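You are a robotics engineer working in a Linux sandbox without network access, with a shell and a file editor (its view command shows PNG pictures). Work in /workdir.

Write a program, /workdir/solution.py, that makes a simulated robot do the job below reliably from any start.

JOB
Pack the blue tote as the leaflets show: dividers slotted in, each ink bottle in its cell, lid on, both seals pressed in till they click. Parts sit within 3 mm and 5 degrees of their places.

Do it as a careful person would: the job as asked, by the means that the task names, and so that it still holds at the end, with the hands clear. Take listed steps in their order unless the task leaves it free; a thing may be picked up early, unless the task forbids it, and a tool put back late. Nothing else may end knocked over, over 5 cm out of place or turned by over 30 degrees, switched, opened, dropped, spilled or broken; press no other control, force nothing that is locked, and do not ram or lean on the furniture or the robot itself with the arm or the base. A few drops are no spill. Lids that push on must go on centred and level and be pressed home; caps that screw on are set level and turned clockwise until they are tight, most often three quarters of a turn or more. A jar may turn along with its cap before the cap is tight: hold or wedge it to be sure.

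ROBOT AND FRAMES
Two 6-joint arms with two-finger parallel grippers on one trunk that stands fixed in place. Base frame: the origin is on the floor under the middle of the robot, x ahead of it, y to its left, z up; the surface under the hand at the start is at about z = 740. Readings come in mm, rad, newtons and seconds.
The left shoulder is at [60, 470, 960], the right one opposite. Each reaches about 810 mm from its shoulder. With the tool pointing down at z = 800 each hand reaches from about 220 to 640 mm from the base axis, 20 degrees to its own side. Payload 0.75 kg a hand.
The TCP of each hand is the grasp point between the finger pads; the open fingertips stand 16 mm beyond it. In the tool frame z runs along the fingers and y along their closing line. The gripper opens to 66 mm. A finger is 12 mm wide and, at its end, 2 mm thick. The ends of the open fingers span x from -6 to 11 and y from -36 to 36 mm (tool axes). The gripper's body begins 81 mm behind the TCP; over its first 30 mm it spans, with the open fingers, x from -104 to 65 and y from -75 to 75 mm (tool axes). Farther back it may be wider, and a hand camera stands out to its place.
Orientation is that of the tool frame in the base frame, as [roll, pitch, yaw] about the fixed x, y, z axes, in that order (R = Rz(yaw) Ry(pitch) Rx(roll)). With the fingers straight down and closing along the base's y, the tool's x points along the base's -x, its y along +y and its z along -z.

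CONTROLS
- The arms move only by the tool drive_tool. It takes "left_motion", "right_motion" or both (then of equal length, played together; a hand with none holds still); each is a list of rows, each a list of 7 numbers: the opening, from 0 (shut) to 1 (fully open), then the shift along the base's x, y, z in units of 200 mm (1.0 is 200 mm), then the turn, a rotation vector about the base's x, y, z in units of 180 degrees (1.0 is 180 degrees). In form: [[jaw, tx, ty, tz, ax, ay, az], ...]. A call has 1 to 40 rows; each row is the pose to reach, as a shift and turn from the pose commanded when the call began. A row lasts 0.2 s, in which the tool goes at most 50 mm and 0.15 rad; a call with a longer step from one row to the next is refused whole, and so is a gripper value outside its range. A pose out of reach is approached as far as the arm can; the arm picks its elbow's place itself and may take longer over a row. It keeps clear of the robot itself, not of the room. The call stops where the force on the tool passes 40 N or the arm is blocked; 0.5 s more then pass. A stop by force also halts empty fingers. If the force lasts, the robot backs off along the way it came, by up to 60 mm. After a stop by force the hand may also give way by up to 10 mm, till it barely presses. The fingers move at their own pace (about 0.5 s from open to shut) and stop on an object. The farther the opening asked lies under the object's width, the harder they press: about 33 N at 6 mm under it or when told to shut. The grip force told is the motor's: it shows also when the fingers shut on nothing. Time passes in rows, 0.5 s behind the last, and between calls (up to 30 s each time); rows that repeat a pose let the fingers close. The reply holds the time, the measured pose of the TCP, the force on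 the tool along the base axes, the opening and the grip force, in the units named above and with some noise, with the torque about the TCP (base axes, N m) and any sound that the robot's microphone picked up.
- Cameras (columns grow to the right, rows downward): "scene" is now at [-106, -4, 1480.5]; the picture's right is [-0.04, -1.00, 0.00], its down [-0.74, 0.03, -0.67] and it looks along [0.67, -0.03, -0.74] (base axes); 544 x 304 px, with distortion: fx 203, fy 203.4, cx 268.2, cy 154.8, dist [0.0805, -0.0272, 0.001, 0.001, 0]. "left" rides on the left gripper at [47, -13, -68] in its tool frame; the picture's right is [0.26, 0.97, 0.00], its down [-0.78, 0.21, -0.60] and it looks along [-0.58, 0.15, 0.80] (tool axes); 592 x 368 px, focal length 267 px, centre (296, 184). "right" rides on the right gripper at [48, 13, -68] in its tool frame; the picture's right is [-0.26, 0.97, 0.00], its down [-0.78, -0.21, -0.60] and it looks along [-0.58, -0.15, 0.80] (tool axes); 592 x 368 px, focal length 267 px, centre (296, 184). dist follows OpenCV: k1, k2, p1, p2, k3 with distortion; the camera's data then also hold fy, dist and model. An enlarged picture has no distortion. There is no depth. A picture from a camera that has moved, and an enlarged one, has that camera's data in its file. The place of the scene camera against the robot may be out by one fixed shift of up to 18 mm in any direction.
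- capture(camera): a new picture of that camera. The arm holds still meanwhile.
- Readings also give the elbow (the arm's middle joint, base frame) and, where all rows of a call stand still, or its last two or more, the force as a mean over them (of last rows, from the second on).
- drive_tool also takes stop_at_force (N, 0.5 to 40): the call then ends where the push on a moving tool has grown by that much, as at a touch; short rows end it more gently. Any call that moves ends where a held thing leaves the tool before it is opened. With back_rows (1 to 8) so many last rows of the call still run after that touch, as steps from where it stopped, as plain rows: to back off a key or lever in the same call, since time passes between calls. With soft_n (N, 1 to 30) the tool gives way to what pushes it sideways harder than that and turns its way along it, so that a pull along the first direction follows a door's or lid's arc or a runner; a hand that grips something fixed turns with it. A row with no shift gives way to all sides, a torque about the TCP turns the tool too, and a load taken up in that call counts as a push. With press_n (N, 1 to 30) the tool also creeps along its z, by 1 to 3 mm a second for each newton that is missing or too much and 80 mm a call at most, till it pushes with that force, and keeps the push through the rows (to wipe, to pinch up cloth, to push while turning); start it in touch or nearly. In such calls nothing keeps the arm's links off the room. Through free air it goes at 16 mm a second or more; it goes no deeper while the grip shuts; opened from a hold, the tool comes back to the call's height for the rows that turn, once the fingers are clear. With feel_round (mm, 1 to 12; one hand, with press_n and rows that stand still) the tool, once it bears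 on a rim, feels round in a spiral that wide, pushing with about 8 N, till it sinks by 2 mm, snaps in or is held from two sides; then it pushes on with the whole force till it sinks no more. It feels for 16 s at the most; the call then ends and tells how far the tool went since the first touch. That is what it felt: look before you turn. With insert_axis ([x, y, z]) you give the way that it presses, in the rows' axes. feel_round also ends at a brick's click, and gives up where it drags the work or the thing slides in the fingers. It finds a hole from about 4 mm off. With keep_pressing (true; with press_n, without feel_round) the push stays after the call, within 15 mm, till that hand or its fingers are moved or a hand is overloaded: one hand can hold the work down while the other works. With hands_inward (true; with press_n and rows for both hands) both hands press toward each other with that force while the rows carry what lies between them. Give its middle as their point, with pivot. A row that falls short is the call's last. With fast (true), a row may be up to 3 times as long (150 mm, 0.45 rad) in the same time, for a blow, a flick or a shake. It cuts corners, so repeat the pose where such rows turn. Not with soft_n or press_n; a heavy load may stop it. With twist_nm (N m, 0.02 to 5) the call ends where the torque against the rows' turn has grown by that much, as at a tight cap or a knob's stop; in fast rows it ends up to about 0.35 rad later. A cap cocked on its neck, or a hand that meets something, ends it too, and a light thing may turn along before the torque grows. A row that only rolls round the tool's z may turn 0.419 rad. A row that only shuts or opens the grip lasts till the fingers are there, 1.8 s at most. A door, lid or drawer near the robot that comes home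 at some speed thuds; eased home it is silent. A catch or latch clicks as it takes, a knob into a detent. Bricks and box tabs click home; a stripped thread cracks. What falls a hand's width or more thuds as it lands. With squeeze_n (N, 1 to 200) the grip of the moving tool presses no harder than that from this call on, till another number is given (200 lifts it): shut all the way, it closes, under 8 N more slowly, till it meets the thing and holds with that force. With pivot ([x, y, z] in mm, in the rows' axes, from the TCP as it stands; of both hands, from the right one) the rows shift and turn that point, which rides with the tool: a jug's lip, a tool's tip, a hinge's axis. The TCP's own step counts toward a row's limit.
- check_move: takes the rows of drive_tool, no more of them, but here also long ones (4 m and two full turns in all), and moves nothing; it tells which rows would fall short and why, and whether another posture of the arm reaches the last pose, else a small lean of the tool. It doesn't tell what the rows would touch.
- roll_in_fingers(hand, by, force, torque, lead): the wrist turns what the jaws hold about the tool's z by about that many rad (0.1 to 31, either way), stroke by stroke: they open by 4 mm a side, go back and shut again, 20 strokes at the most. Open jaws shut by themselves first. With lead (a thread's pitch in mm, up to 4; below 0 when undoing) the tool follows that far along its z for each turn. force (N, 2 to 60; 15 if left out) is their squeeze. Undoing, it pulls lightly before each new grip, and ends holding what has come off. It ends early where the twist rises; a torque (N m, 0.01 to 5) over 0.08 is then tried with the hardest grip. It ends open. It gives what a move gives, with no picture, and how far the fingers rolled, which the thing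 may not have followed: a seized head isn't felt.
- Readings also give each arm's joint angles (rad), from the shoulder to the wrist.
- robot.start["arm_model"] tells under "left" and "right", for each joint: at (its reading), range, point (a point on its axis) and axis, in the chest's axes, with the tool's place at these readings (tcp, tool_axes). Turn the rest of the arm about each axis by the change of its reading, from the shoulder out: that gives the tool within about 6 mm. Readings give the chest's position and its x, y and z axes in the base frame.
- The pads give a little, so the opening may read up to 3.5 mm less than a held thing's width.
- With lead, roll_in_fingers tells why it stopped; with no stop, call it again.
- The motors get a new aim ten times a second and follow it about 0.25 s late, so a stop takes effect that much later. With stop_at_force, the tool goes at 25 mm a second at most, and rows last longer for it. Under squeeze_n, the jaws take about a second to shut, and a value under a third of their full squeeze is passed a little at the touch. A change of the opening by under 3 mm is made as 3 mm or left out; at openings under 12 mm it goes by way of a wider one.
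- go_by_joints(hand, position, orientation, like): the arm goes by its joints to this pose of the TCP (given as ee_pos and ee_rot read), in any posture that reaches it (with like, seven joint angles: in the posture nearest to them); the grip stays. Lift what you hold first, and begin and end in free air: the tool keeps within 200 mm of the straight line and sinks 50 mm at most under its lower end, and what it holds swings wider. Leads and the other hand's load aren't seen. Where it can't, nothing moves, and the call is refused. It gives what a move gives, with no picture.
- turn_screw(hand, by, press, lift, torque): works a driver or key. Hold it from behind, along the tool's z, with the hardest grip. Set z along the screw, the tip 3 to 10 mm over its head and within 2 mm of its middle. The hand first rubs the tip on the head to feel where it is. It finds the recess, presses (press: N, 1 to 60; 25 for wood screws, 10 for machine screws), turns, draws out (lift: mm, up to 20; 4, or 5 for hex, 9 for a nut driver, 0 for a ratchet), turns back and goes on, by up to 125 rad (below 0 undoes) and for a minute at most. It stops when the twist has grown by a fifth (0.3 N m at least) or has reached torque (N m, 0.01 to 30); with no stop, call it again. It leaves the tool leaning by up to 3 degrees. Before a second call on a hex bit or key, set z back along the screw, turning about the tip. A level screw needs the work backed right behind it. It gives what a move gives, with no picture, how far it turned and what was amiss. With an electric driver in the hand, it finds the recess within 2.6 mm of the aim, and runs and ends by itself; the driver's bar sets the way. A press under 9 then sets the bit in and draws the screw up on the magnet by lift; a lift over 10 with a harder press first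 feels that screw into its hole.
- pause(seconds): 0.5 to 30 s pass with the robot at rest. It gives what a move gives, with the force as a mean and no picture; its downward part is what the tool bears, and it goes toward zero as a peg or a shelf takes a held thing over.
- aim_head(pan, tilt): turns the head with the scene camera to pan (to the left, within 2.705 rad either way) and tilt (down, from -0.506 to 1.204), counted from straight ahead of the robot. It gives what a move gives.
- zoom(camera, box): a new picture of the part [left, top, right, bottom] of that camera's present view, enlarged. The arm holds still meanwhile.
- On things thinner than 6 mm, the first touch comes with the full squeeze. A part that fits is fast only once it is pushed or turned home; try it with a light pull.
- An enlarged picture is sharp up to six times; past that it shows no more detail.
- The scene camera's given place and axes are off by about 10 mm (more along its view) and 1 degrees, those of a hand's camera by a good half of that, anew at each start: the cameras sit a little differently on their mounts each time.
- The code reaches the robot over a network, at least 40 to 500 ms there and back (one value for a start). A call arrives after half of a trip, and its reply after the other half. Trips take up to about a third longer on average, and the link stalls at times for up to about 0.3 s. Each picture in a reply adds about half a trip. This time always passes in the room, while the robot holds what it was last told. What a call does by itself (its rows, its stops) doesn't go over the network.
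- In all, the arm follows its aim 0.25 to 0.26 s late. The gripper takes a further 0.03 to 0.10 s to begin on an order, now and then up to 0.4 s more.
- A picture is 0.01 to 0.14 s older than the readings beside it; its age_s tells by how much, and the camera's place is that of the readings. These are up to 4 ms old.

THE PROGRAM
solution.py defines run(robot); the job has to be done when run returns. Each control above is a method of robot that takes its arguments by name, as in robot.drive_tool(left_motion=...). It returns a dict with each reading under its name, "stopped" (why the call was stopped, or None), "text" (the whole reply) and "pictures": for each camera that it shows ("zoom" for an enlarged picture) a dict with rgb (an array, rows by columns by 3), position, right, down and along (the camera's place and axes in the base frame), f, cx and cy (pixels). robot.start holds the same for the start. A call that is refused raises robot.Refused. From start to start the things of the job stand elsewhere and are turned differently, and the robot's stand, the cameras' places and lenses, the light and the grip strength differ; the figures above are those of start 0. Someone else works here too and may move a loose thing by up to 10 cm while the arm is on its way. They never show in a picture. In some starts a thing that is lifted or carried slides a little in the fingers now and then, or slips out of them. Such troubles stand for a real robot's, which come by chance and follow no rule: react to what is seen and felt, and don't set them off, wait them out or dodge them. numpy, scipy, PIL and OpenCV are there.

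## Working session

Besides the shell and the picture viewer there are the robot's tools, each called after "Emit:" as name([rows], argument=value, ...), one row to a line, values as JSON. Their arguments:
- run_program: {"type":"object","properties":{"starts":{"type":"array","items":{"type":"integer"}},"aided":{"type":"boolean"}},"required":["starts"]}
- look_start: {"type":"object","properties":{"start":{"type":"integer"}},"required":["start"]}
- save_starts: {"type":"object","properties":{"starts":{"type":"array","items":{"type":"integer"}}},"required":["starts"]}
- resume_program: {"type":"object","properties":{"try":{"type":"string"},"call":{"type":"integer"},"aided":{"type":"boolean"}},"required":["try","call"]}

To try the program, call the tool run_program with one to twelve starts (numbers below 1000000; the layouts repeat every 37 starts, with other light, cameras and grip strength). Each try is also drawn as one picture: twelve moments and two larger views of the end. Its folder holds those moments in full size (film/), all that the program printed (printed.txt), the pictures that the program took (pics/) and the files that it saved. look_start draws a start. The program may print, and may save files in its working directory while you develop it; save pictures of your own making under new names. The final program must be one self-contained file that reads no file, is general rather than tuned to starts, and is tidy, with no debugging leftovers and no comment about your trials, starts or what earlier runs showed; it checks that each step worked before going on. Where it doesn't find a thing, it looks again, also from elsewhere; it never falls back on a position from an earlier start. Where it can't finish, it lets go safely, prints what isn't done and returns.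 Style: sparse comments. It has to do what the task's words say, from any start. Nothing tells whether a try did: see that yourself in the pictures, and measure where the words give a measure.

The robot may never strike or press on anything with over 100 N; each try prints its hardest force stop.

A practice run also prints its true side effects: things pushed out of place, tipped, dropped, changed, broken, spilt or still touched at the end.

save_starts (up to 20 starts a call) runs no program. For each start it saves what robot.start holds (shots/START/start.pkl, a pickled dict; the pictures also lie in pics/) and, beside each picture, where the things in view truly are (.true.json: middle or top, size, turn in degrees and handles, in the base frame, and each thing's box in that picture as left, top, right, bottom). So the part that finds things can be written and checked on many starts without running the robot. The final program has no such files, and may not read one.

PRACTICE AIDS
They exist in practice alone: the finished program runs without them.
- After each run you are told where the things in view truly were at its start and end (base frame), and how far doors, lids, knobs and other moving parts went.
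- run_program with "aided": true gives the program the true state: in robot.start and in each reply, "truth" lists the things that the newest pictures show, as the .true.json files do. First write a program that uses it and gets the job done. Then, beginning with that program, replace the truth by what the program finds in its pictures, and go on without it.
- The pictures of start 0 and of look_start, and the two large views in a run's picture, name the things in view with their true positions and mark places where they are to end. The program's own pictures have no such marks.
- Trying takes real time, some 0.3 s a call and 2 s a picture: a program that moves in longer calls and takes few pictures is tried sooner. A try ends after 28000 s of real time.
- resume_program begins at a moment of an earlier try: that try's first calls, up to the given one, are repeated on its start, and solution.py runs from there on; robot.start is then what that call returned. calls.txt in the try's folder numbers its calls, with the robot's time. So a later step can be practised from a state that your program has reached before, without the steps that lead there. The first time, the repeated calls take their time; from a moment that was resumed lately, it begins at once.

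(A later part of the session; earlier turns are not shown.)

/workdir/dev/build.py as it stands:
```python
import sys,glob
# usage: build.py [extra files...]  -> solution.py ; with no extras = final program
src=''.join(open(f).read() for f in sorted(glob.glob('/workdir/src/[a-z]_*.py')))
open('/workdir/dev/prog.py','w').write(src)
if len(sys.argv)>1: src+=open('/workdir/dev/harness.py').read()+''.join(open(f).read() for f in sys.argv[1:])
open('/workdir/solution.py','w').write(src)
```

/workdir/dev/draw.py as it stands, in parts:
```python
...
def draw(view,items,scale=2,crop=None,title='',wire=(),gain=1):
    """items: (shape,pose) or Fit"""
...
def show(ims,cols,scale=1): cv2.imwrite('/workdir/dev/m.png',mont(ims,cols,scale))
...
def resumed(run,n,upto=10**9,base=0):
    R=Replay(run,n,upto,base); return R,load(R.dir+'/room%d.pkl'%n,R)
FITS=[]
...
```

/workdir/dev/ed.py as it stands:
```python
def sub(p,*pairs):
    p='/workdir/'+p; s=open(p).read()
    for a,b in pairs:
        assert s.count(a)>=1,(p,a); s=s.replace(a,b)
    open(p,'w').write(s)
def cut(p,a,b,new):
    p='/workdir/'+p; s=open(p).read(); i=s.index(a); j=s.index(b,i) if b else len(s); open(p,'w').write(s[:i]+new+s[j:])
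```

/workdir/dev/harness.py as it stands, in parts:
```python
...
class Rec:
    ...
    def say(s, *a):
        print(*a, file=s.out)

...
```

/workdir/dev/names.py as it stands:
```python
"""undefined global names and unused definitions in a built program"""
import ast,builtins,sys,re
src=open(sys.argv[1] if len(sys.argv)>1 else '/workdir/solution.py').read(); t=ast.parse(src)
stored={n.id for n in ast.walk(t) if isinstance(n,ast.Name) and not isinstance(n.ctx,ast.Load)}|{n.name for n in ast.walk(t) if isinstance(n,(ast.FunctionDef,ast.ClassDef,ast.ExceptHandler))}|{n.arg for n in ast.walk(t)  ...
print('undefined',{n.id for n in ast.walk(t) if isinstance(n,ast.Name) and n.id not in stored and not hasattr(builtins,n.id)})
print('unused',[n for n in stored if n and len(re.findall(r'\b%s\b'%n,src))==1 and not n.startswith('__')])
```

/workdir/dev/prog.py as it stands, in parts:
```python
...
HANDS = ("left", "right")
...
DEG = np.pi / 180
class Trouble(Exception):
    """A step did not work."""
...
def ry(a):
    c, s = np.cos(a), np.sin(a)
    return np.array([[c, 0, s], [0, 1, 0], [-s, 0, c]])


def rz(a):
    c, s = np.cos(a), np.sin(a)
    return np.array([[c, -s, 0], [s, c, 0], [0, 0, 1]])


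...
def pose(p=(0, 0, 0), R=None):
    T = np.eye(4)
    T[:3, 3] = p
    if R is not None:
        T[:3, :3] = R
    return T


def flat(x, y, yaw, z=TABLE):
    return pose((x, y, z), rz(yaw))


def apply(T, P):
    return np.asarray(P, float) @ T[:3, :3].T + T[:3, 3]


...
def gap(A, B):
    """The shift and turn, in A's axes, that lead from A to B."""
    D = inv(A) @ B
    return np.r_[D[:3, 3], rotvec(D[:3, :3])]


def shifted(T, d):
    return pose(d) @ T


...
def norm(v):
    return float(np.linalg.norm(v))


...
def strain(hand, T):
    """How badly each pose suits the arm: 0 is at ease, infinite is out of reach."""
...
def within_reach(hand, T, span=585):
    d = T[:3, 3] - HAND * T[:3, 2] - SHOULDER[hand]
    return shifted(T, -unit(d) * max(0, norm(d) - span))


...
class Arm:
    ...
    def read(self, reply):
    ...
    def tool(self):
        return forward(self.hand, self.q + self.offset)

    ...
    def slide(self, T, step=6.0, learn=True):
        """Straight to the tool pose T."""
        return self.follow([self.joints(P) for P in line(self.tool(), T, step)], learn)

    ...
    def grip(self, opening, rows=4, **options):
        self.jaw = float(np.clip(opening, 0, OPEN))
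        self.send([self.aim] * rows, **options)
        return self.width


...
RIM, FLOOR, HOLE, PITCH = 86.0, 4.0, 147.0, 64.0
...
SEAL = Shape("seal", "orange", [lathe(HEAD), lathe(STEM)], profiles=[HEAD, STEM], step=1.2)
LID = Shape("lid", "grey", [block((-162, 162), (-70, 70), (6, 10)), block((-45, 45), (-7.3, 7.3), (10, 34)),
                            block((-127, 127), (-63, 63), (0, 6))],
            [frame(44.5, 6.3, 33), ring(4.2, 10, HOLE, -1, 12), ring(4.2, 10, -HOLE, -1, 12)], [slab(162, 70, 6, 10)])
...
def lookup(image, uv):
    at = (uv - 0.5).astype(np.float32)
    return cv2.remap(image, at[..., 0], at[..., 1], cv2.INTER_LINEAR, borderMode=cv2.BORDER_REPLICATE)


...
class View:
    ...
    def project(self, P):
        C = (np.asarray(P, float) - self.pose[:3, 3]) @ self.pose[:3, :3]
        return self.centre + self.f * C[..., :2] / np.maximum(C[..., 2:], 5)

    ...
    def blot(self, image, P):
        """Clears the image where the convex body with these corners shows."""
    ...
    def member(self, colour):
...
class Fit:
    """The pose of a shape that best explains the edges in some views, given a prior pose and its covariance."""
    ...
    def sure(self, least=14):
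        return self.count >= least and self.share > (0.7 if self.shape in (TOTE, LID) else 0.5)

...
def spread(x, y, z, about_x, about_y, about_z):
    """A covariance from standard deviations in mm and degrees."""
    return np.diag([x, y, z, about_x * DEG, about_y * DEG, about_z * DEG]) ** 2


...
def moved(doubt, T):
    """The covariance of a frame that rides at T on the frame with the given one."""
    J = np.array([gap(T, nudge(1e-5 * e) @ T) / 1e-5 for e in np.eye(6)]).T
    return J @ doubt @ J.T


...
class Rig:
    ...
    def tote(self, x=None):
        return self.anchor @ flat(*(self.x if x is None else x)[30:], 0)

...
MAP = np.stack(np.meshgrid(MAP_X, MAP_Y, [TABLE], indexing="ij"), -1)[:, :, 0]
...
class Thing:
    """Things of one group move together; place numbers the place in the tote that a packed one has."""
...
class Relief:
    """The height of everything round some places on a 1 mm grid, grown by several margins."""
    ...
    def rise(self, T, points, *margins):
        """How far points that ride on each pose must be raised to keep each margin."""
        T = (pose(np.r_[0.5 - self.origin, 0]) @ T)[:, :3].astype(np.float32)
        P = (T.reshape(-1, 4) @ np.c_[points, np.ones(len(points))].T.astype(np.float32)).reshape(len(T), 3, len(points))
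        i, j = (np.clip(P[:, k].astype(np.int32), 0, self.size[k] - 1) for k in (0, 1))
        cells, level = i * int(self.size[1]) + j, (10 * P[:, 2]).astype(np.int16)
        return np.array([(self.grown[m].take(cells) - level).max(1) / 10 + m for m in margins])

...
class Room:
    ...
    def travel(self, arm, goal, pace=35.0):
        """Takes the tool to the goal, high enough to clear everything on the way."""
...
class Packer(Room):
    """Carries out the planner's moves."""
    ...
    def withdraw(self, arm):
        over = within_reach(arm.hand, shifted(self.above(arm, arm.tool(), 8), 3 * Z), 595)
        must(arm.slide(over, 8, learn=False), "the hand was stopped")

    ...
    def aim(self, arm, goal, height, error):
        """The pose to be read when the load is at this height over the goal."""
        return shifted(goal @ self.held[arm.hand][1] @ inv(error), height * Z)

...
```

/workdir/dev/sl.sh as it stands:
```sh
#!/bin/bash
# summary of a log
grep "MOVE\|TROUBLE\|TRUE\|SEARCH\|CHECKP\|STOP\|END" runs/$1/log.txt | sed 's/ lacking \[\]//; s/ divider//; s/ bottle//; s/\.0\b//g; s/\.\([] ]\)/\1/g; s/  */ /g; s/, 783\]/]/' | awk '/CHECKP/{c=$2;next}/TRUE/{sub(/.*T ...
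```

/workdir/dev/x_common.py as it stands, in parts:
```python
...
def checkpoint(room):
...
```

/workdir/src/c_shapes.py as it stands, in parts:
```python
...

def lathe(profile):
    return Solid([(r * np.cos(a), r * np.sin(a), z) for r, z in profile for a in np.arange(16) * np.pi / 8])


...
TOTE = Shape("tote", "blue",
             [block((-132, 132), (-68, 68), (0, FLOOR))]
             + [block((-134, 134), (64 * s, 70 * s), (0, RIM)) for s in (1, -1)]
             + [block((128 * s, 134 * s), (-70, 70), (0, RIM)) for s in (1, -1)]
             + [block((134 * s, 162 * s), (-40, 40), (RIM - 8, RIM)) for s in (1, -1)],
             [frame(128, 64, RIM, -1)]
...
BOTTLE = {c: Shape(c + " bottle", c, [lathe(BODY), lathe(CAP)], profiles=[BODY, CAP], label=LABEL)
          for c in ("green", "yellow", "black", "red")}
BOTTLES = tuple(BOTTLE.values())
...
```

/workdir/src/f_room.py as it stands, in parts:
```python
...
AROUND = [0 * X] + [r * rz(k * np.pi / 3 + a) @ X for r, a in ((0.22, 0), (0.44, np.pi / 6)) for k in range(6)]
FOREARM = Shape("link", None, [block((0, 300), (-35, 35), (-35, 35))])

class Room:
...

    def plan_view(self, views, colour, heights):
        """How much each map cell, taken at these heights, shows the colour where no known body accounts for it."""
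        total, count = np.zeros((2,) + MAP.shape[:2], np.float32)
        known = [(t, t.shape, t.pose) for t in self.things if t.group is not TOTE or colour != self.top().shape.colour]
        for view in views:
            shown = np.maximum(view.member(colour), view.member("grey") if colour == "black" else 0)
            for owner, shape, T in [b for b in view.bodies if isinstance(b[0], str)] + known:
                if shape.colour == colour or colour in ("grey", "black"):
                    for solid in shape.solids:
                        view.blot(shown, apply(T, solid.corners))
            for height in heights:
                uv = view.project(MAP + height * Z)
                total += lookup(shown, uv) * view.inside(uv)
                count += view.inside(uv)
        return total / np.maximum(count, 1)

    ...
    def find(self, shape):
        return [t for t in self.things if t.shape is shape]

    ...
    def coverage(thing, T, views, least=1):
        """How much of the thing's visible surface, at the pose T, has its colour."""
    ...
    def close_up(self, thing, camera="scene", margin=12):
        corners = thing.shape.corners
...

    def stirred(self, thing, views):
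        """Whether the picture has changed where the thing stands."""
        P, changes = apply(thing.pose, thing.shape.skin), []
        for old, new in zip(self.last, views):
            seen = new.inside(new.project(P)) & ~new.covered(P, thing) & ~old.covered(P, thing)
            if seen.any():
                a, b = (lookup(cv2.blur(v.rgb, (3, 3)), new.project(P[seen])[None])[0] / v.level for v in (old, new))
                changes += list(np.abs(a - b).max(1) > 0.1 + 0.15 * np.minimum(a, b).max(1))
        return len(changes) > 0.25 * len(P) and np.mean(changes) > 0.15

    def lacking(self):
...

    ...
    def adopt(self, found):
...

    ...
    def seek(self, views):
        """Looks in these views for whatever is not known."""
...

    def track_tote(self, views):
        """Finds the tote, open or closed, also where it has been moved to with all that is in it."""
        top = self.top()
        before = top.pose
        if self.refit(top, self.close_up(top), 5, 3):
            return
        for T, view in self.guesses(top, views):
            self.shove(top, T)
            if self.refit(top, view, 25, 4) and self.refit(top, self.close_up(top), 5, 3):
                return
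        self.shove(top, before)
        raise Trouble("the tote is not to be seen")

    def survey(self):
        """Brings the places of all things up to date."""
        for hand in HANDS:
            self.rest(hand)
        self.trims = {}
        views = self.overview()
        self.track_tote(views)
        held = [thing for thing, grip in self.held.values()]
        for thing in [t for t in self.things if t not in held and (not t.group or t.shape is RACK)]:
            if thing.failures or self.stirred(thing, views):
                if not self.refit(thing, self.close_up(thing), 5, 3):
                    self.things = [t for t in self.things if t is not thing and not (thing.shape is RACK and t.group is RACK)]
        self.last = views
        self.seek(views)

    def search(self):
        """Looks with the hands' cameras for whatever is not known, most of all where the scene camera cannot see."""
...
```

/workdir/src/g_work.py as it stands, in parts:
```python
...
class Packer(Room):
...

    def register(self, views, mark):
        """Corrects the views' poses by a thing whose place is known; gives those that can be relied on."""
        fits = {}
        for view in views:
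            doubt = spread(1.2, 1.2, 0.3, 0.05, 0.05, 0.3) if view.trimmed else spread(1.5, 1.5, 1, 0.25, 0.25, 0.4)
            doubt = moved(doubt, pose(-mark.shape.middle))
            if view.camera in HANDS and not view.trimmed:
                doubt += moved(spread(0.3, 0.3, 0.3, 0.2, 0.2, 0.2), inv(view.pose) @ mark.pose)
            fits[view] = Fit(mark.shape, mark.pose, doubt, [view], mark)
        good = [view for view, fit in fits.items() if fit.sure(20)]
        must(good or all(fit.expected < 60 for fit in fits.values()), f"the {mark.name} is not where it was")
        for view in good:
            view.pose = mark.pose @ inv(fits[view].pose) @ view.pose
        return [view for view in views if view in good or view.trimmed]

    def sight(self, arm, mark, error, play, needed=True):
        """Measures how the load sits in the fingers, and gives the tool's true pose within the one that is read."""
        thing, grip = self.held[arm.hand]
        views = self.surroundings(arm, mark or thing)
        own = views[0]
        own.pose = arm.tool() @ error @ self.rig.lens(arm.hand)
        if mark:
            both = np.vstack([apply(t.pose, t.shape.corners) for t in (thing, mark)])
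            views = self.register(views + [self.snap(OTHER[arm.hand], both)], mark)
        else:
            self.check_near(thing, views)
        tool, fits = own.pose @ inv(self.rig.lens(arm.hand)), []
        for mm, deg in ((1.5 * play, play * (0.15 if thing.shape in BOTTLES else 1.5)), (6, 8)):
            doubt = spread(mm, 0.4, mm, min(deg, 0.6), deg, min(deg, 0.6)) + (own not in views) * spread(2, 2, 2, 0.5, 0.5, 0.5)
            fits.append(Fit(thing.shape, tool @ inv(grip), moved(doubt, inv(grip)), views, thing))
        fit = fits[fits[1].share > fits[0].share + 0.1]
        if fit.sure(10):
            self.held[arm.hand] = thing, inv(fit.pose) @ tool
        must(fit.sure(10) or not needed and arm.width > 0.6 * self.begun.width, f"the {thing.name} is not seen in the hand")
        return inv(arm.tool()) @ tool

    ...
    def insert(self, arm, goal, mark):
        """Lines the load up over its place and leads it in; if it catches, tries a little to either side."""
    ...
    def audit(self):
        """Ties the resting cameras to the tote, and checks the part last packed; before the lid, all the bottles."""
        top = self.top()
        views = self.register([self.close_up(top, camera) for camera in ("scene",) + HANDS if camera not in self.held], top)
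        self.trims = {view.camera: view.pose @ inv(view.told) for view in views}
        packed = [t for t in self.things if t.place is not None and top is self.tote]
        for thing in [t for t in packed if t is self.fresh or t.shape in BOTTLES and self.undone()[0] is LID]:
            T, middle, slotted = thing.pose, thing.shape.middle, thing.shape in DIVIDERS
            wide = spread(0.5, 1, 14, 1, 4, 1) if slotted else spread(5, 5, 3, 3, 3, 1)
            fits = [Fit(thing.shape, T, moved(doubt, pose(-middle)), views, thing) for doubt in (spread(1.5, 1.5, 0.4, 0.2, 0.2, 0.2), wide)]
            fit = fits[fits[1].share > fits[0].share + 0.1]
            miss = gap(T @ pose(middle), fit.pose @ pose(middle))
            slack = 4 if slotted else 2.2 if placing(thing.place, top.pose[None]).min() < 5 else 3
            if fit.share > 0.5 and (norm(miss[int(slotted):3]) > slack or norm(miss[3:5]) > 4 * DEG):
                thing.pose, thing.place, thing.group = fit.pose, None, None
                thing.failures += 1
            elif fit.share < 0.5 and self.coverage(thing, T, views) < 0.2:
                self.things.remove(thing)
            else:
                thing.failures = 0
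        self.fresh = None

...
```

View /workdir/dev/m.png

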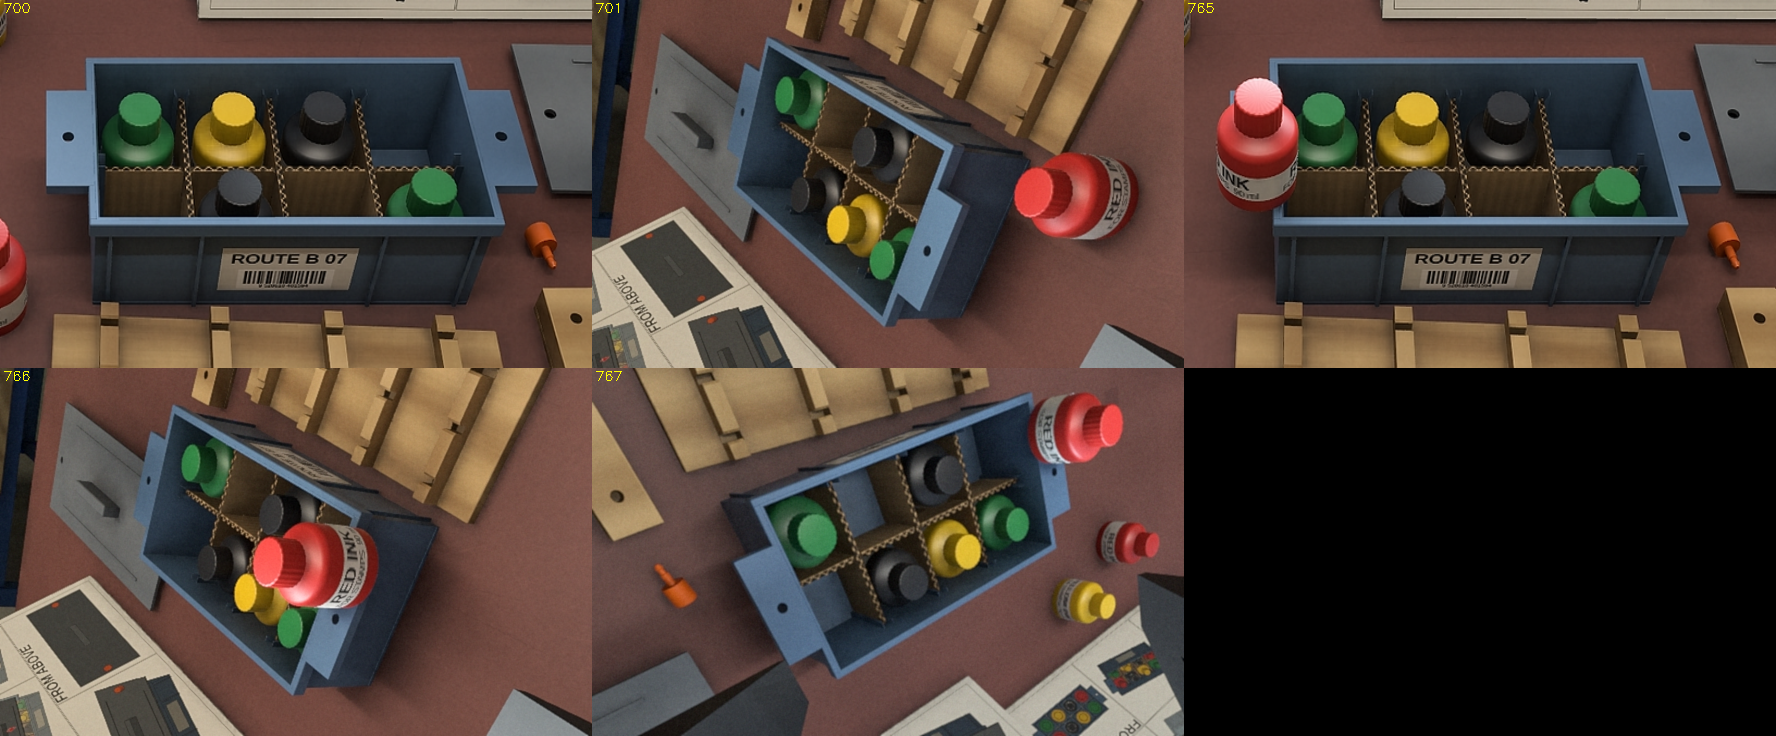

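```bash
cd /workdir && cat > /tmp/e4.py <<'EOF'
import sys; sys.path.insert(0,'/workdir/dev')
from ed import *
g=open('/workdir/src/g_work.py').read()
reg=g[g.index('    def register(self'):g.index('    def sight(self')]
sub('src/g_work.py',(reg,''),
('''        """Ties the resting cameras to the tote, and checks the part last packed; before the lid, all the bottles."""
        top = self.top()
        views = self.register([self.close_up(top, camera) for camera in ("scene",) + HANDS if camera not in self.held], top)
        self.trims = {view.camera: view.pose @ inv(view.told) for view in views}
''','''        """Checks the part last packed; before the lid, all the bottles."""
        top, views = self.top(), self.watch()
'''))
cut('src/f_room.py','    def plan_view(self','            for height in heights:','''    def unexplained(self, view, colour):
        """Where the view shows the colour and no known body accounts for it."""
        shown = np.maximum(view.member(colour), view.member("grey") if colour == "black" else 0)
        known = [(t, t.shape, t.pose) for t in self.things if t.group is not TOTE or colour != self.top().shape.colour]
        for owner, shape, T in [b for b in view.bodies if isinstance(b[0], str)] + known:
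            if shape.colour == colour or colour in ("grey", "black") and shape.colour in (None, "grey", "black") + hollow:
                for solid in shape.solids:
                    view.blot(shown, apply(T, solid.corners))
        return shown

    def plan_view(self, views, colour, heights):
        """How much each map cell, taken at these heights, shows the colour where no known body accounts for it."""
        total, count = np.zeros((2,) + MAP.shape[:2], np.float32)
        for view in views:
            shown = self.unexplained(view, colour)
''')
sub('src/f_room.py',
('''    def unexplained(self, view, colour):
        """Where the view shows the colour and no known body accounts for it."""''','''    def unexplained(self, view, colour, shady=True):
        """Where the view shows the colour and no known body accounts for it, nor, if shady, a body's shaded side."""'''),
('''colour in ("grey", "black") and shape.colour in (None, "grey", "black") + hollow:''','''colour in ("grey", "black") and (shady or not shape.colour):'''),
('''    def stirred(self''',reg+'''    def watch(self, margin=12):
        """Ties the resting cameras to the tote, and gives their views of it."""
        top = self.top()
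        views = self.register([self.close_up(top, camera, margin) for camera in ("scene",) + HANDS if camera not in self.held], top)
        self.trims = {view.camera: view.pose @ inv(view.told) for view in views}
        return views

    def stirred(self'''),
('''    def track_tote(self''','''    def rummage(self, shape):
        """Looks on and in the tote for a fallen thing at any slant, where all the resting cameras see its colour."""
        views = self.watch(45)
        maps = [self.unexplained(view, shape.colour, False) for view in views]
        glow = lambda P: np.prod([0.1 + lookup(shown, view.project(P)) for view, shown in zip(views, maps)], 0).mean(-1)
        middles, found = apply(self.tote.pose, lattice((-170, 170), (-80, 80), (40, 130), 10)), []
        peak = middles[glow(middles[:, None] + shape.core - shape.middle).argmax()]
        for R in SLANTS:
            T = np.array([pose(peak + d, R) @ pose(-shape.middle) for d in lattice((-20, 20), (-20, 20), (-25, 15), 5)])
            T = T[Relief(self.things, T).rise(T, shape.core, 1)[0] < 5]
            if len(T):
                T = T[glow(np.array([apply(P, shape.core) for P in T])).argmax()]
                found.append(Fit(shape, T, moved(spread(5, 5, 5, 10, 10, 1), pose(-shape.middle)), views))
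        for fit in sorted(found, key=lambda f: -f.score)[:1]:
            thing = Thing(shape, fit.pose)
            self.adopt([(fit.share + self.coverage(thing, fit.pose, views), thing)] * (fit.sure(40) and fit.share > 0.65))

    def track_tote(self'''),
('''        self.last = views
        self.seek(views)''','''        self.last = views
        for shape in self.fallen.intersection(self.lacking(), BOTTLES):
            self.rummage(shape)
        self.seek(views)'''),
('''FOREARM = Shape''','''SLANTS = [np.eye(3)] + [rz(k * np.pi / 5) @ ry(tilt * DEG) for tilt in (28, 56, 84, 112) for k in range(10)]
FOREARM = Shape'''))
sub('src/c_shapes.py',('''def lathe(profile):''','''def lattice(xs, ys, zs, step):
    return np.array(list(itertools.product(*(np.arange(low, high + 1, step) for low, high in (xs, ys, zs)))))


def lathe(profile):'''))
EOF
python /tmp/e4.py && python dev/build.py dev/x_common.py dev/x_spy.py dev/x_6.py && python dev/names.py && cat > /tmp/t8.py <<'EOF'
exec(open('/workdir/dev/draw.py').read())
import time
R,room=resumed('038_start404',725)
for h in HANDS: room.arms[h].read(dict([l[2] for l in R.log[:765] if h+'_motion' in l[1]][-1],text=''))
R.i=764; t0=time.time()
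print(room.lacking()[0].name, room.fallen)
room.rummage(BOTTLE['red']); print(time.time()-t0,[(t.name,apply(t.pose,t.shape.middle),t.pose[:3,2]) for t in room.find(BOTTLE['red'])])
for f in sorted([f for f in FITS if f.shape in BOTTLES],key=lambda f:-f.score)[:8]: print(f.score,f.matched,round(f.share,2),apply(f.prior,f.shape.middle),apply(f.pose,f.shape.middle),f.prior[:3,2],f.pose[:3,2])
EOF
python /tmp/t8.py
```

```text
undefined set()
unused ['copyreg', 'persistent_id', 'compare', 'rc', 'persistent_load', 'cube']
red bottle {<prog.Shape object at 0x7f8bdad9fa80>}
10.399249792098999 [('red bottle', array([620.84, 156.87, 776.07]), array([-0., -0.,  1.]))]
-9 [38, 39, 136] 0.49 [441.77  -8.4  855.05] [441.3  -17.01 860.49] [0. 0. 1.] [0.   0.01 1.  ]
-61 [24, 41, 114] 0.43 [446.77  -8.4  865.05] [442.07 -12.19 857.35] [-0.15 -0.45  0.88] [ 0.01 -0.03  1.  ]
-63 [31, 72, 58] 0.42 [441.77   6.6  850.05] [445.37   1.91 846.61] [ 0.15 -0.45  0.88] [ 0.21 -0.59  0.78]
-75 [59, 42, 48] 0.4 [436.77  -8.4  860.05] [442.84 -21.64 859.82] [ 0.93  0.   -0.37] [ 0.82 -0.03 -0.57]
-76 [48, 46, 75] 0.41 [451.77  -3.4  860.05] [444.97  -4.17 856.89] [0.31 0.95 0.1 ] [0.24 0.97 0.01]
-86 [21, 85, 57] 0.4 [441.77  -3.4  860.05] [445.16   2.09 852.66] [-0.15  0.45  0.88] [-0.17  0.35  0.92]
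-92 [80, 28, 57] 0.39 [451.77 -13.4  855.05] [455.88 -21.9  856.24] [0.99 0.   0.1 ] [ 0.98  0.01 -0.21]
-93 [54, 51, 42] 0.38 [441.77   1.6  850.05] [444.09  -3.21 850.01] [-0.29  0.88 -0.37] [-0.18  0.8  -0.57]
```

```bash
cd /workdir && cat >> /tmp/t8.py <<'EOF'
for f in FITS[:3]: print(f.matched,f.share,gap(f.prior,f.pose)*[1,1,1,57,57,57])
f=max([f for f in FITS if f.shape in BOTTLES],key=lambda f:f.score)
show([draw(v,[f,(TOTE,room.tote.pose,room.tote)],1.1) for v in f.views],3)
EOF
python /tmp/t8.py | tail -3
```

```text
[184] 0.5443786982248521 [-1.12 -1.14  0.05  0.01  0.    0.14]
[94] 0.2781065088757396 [-0.08  0.95 -0.01 -0.    0.    0.27]
[314] 0.9373134328358209 [-1.01  1.27 -2.19  0.15  0.41  0.11]
```

View /workdir/dev/m.png

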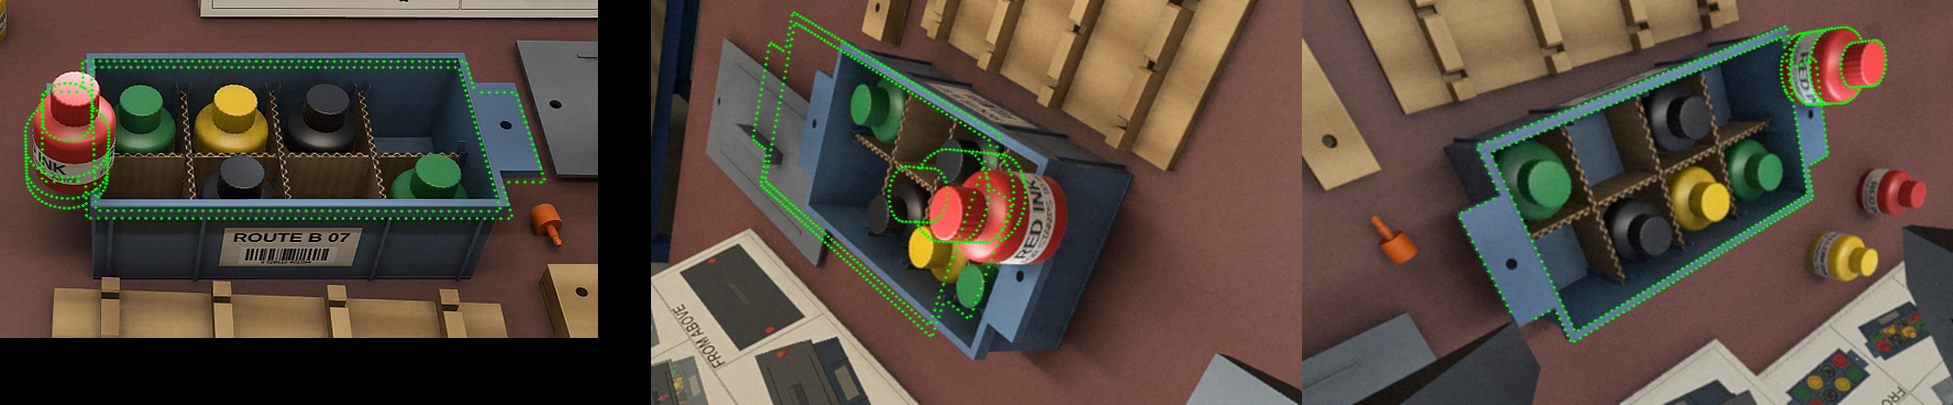

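```bash
cd /workdir && sed -i 's/^R.i=764; /room.trims={}; R.i=764; /' /tmp/t8.py && python /tmp/t8.py | cut -c1-150 | head -5
cat > dev/x_drop.py <<'EOF'


MAXT = 30
_run6 = run


def run(robot):
    """practice: lets some bottles go over the tote"""
    rng = np.random.default_rng(int(abs(robot.start['left_ee_pos'][0]) * 10))
    ins, rum, state = Packer.insert, Packer.rummage, dict(n=int(rng.integers(2)), last=None)
    def insert(s, arm, goal, mark):
        thing = s.held[arm.hand][0]
        if thing.shape in BOTTLES:
            state['n'] += 1
            if state['n'] % 3 == 2:
                s.withdraw(arm)
                for k in range(20):
                    at = s.tote.pose @ flat(*rng.uniform((-140, -60), (140, 60)), 0, 0)
                    T = shifted(s.aim(arm, goal, 0, np.eye(4)), np.r_[(at - goal)[:2, 3], RIM - FLOOR + 18])
                    if strain(arm.hand, T[None])[0] < 3: break
                s.travel(arm, T, 25)
                arm.grip(50); arm.slide(within_reach(arm.hand, shifted(arm.tool(), 45 * Z))); arm.grip(0)
                s.robot.capture(camera='scene')
                s.robot.say('DROP', thing.name, apply(inv(s.tote.pose), at[:3, 3]))
                raise Trouble('dropped for practice')
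        return ins(s, arm, goal, mark)
    def rummage(s, shape):
        n = checkpoint(s); before = list(s.things); rum(s, shape)
        s.robot.say('RUMMAGE', n, shape.name, [(apply(t.pose, shape.middle), round(np.arccos(min(1, t.pose[2, 2])) / DEG)) for t in s.things if t not in before],
                    'true', [(o['centre'], o['tilt']) for o in s.robot.truth or [] if shape.colour in o['name'] and all(norm(apply(t.pose, shape.middle) - o['centre']) > 12 for t in before if t.shape is shape)])
    Packer.insert, Packer.rummage = insert, rummage
    und = Packer.undone
    Packer.undone = lambda s: [x for x in und(s) if x is not SEAL and x is not LID] if s.table and not any(x in BOTTLES for x in und(s)) else und(s)
    _run6(robot)
EOF
python dev/build.py dev/x_common.py dev/x_spy.py dev/x_6.py dev/x_drop.py && python dev/names.py; sed -i 's/grep "MOVE/grep "DROP\\|RUMMAGE\\|MOVE/; s/substr(\$0,1,110)/substr($0,1,130)/' dev/sl.sh
```

```text
red bottle {<prog.Shape object at 0x7f848aba7a80>}
9.146022081375122 [('red bottle', array([620.84, 156.87, 776.07]), array([-0., -0.,  1.])), ('red bottle', array([440.96, -19.21, 862.88]), array([-0.
425 [147, 145, 145] 0.97 [436.8  -13.34 875.09] [440.96 -19.21 862.88] [0. 0. 1.] [-0.  0.  1.]
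7 [118, 59, 51] 0.51 [436.8  -13.34 865.09] [436.64 -19.17 871.7 ] [-0.47  0.    0.88] [-0.24  0.02  0.97]
0 [55, 110, 57] 0.5 [441.8  -13.34 875.09] [440.12 -16.12 870.56] [0.15 0.45 0.88] [-0.1   0.25  0.96]
undefined set()
unused ['compare', 'copyreg', 'cube', 'rc', 'persistent_id', 'persistent_load']
```

```bash
cd /workdir; ls; wc -l src/*.py; cat dev/x_drop.py; cat dev/x_6.py
```

```text
bak
dev
pics
runs
shots
solution.py
src
start0
   199 src/a_base.py
   144 src/b_arm.py
   192 src/c_shapes.py
   268 src/d_see.py
   406 src/e_plan.py
   478 src/f_room.py
   337 src/g_work.py
  2024 total


MAXT = 30
_run6 = run


def run(robot):
    """practice: lets some bottles go over the tote"""
    rng = np.random.default_rng(int(abs(robot.start['left_ee_pos'][0]) * 10))
    ins, rum, state = Packer.insert, Packer.rummage, dict(n=int(rng.integers(2)), last=None)
    def insert(s, arm, goal, mark):
        thing = s.held[arm.hand][0]
        if thing.shape in BOTTLES:
            state['n'] += 1
            if state['n'] % 3 == 2:
                s.withdraw(arm)
                for k in range(20):
                    at = s.tote.pose @ flat(*rng.uniform((-140, -60), (140, 60)), 0, 0)
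                    T = shifted(s.aim(arm, goal, 0, np.eye(4)), np.r_[(at - goal)[:2, 3], RIM - FLOOR + 18])
                    if strain(arm.hand, T[None])[0] < 3: break
                s.travel(arm, T, 25)
                arm.grip(50); arm.slide(within_reach(arm.hand, shifted(arm.tool(), 45 * Z))); arm.grip(0)
                s.robot.capture(camera='scene')
                s.robot.say('DROP', thing.name, apply(inv(s.tote.pose), at[:3, 3]))
                raise Trouble('dropped for practice')
        return ins(s, arm, goal, mark)
    def rummage(s, shape):
        n = checkpoint(s); before = list(s.things); rum(s, shape)
        s.robot.say('RUMMAGE', n, shape.name, [(apply(t.pose, shape.middle), round(np.arccos(min(1, t.pose[2, 2])) / DEG)) for t in s.things if t not in before],
                    'true', [(o['centre'], o['tilt']) for o in s.robot.truth or [] if shape.colour in o['name'] and all(norm(apply(t.pose, shape.middle) - o['centre']) > 12 for t in before if t.shape is shape)])
    Packer.insert, Packer.rummage = insert, rummage
    und = Packer.undone
    Packer.undone = lambda s: [x for x in und(s) if x is not SEAL and x is not LID] if s.table and not any(x in BOTTLES for x in und(s)) else und(s)
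    _run6(robot)
RESUME = None
MAXT = 6
class Abort(Exception): pass


def run(robot):
    R = Rec(robot); spy(R)
    try:
        room = restore(R, *RESUME) if RESUME else Packer(R)
        if RESUME: room.begin = lambda: None
        nm, pf, rc, sr = Packer.next_move, Packer.perform, Packer.recover, Packer.search
        tally = [0, 0]
        def next_move(s):
            R.verbose = 0
            if tally[0] >= MAXT or tally[1] > 36: raise Abort()
            tally[1] += 1
            if s.table:
                for h in HANDS: s.rest(h)
                b = s.__dict__.pop('begin', None)
                if s.__dict__.get('done') is not None: report(s, R, s.__dict__.pop('done'))
                R.say('CHECKPOINT', checkpoint(s), 't', R.t)
            t0 = time.process_time(); m = nm(s)
            R.say('MOVE', describe(m), 'cpu %.0f' % (time.process_time() - t0), 'lacking', [x.name for x in s.lacking()]); R.verbose = 1
            return m
        def perform(s, m):
            try: pf(s, m); s.done = m.thing
            except Trouble as e: R.say('TROUBLE', e); tally[0] += 1; raise
        def search(s):
            a = s.lacking(); sr(s); R.say('SEARCH', [x.name for x in a], '->', [x.name for x in s.lacking()])
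        Packer.next_move, Packer.perform, Packer.search = next_move, perform, search
        au = Packer.audit
        def audit(s):
            things = [t for t in s.things if t.place is not None]
            R.verbose = 1; au(s); R.verbose = 0
            for t in things:
                if t.place is None or t not in s.things: R.say('TROUBLE audit', t.name, t in s.things); tally[0] += 0.5
        Packer.audit = audit
        cal = Packer.calibrate
        def calibrate(s, h):
            r = cal(s, h); R.say('CAL', h, r, len(s.rig.seen), s.rig.offset(h) / DEG); return r
        Packer.calibrate = calibrate
        try: room.work()
        except Abort: R.say('ABORT'); print('abort'); R.save(); return
        except (Trouble, R.Refused) as e: print('stopped:', e); R.say('STOPPED', e, traceback.format_exc()[-400:])
        room.finish()
        if room.__dict__.get('done') is not None: report(room, R, room.done)
        print('undone', len(room.undone())); R.say('END', len(room.undone()), R.t, 'cpu', time.process_time())
    except Exception:
        R.say(traceback.format_exc()[-900:]); print('CRASH')
    R.save()
```

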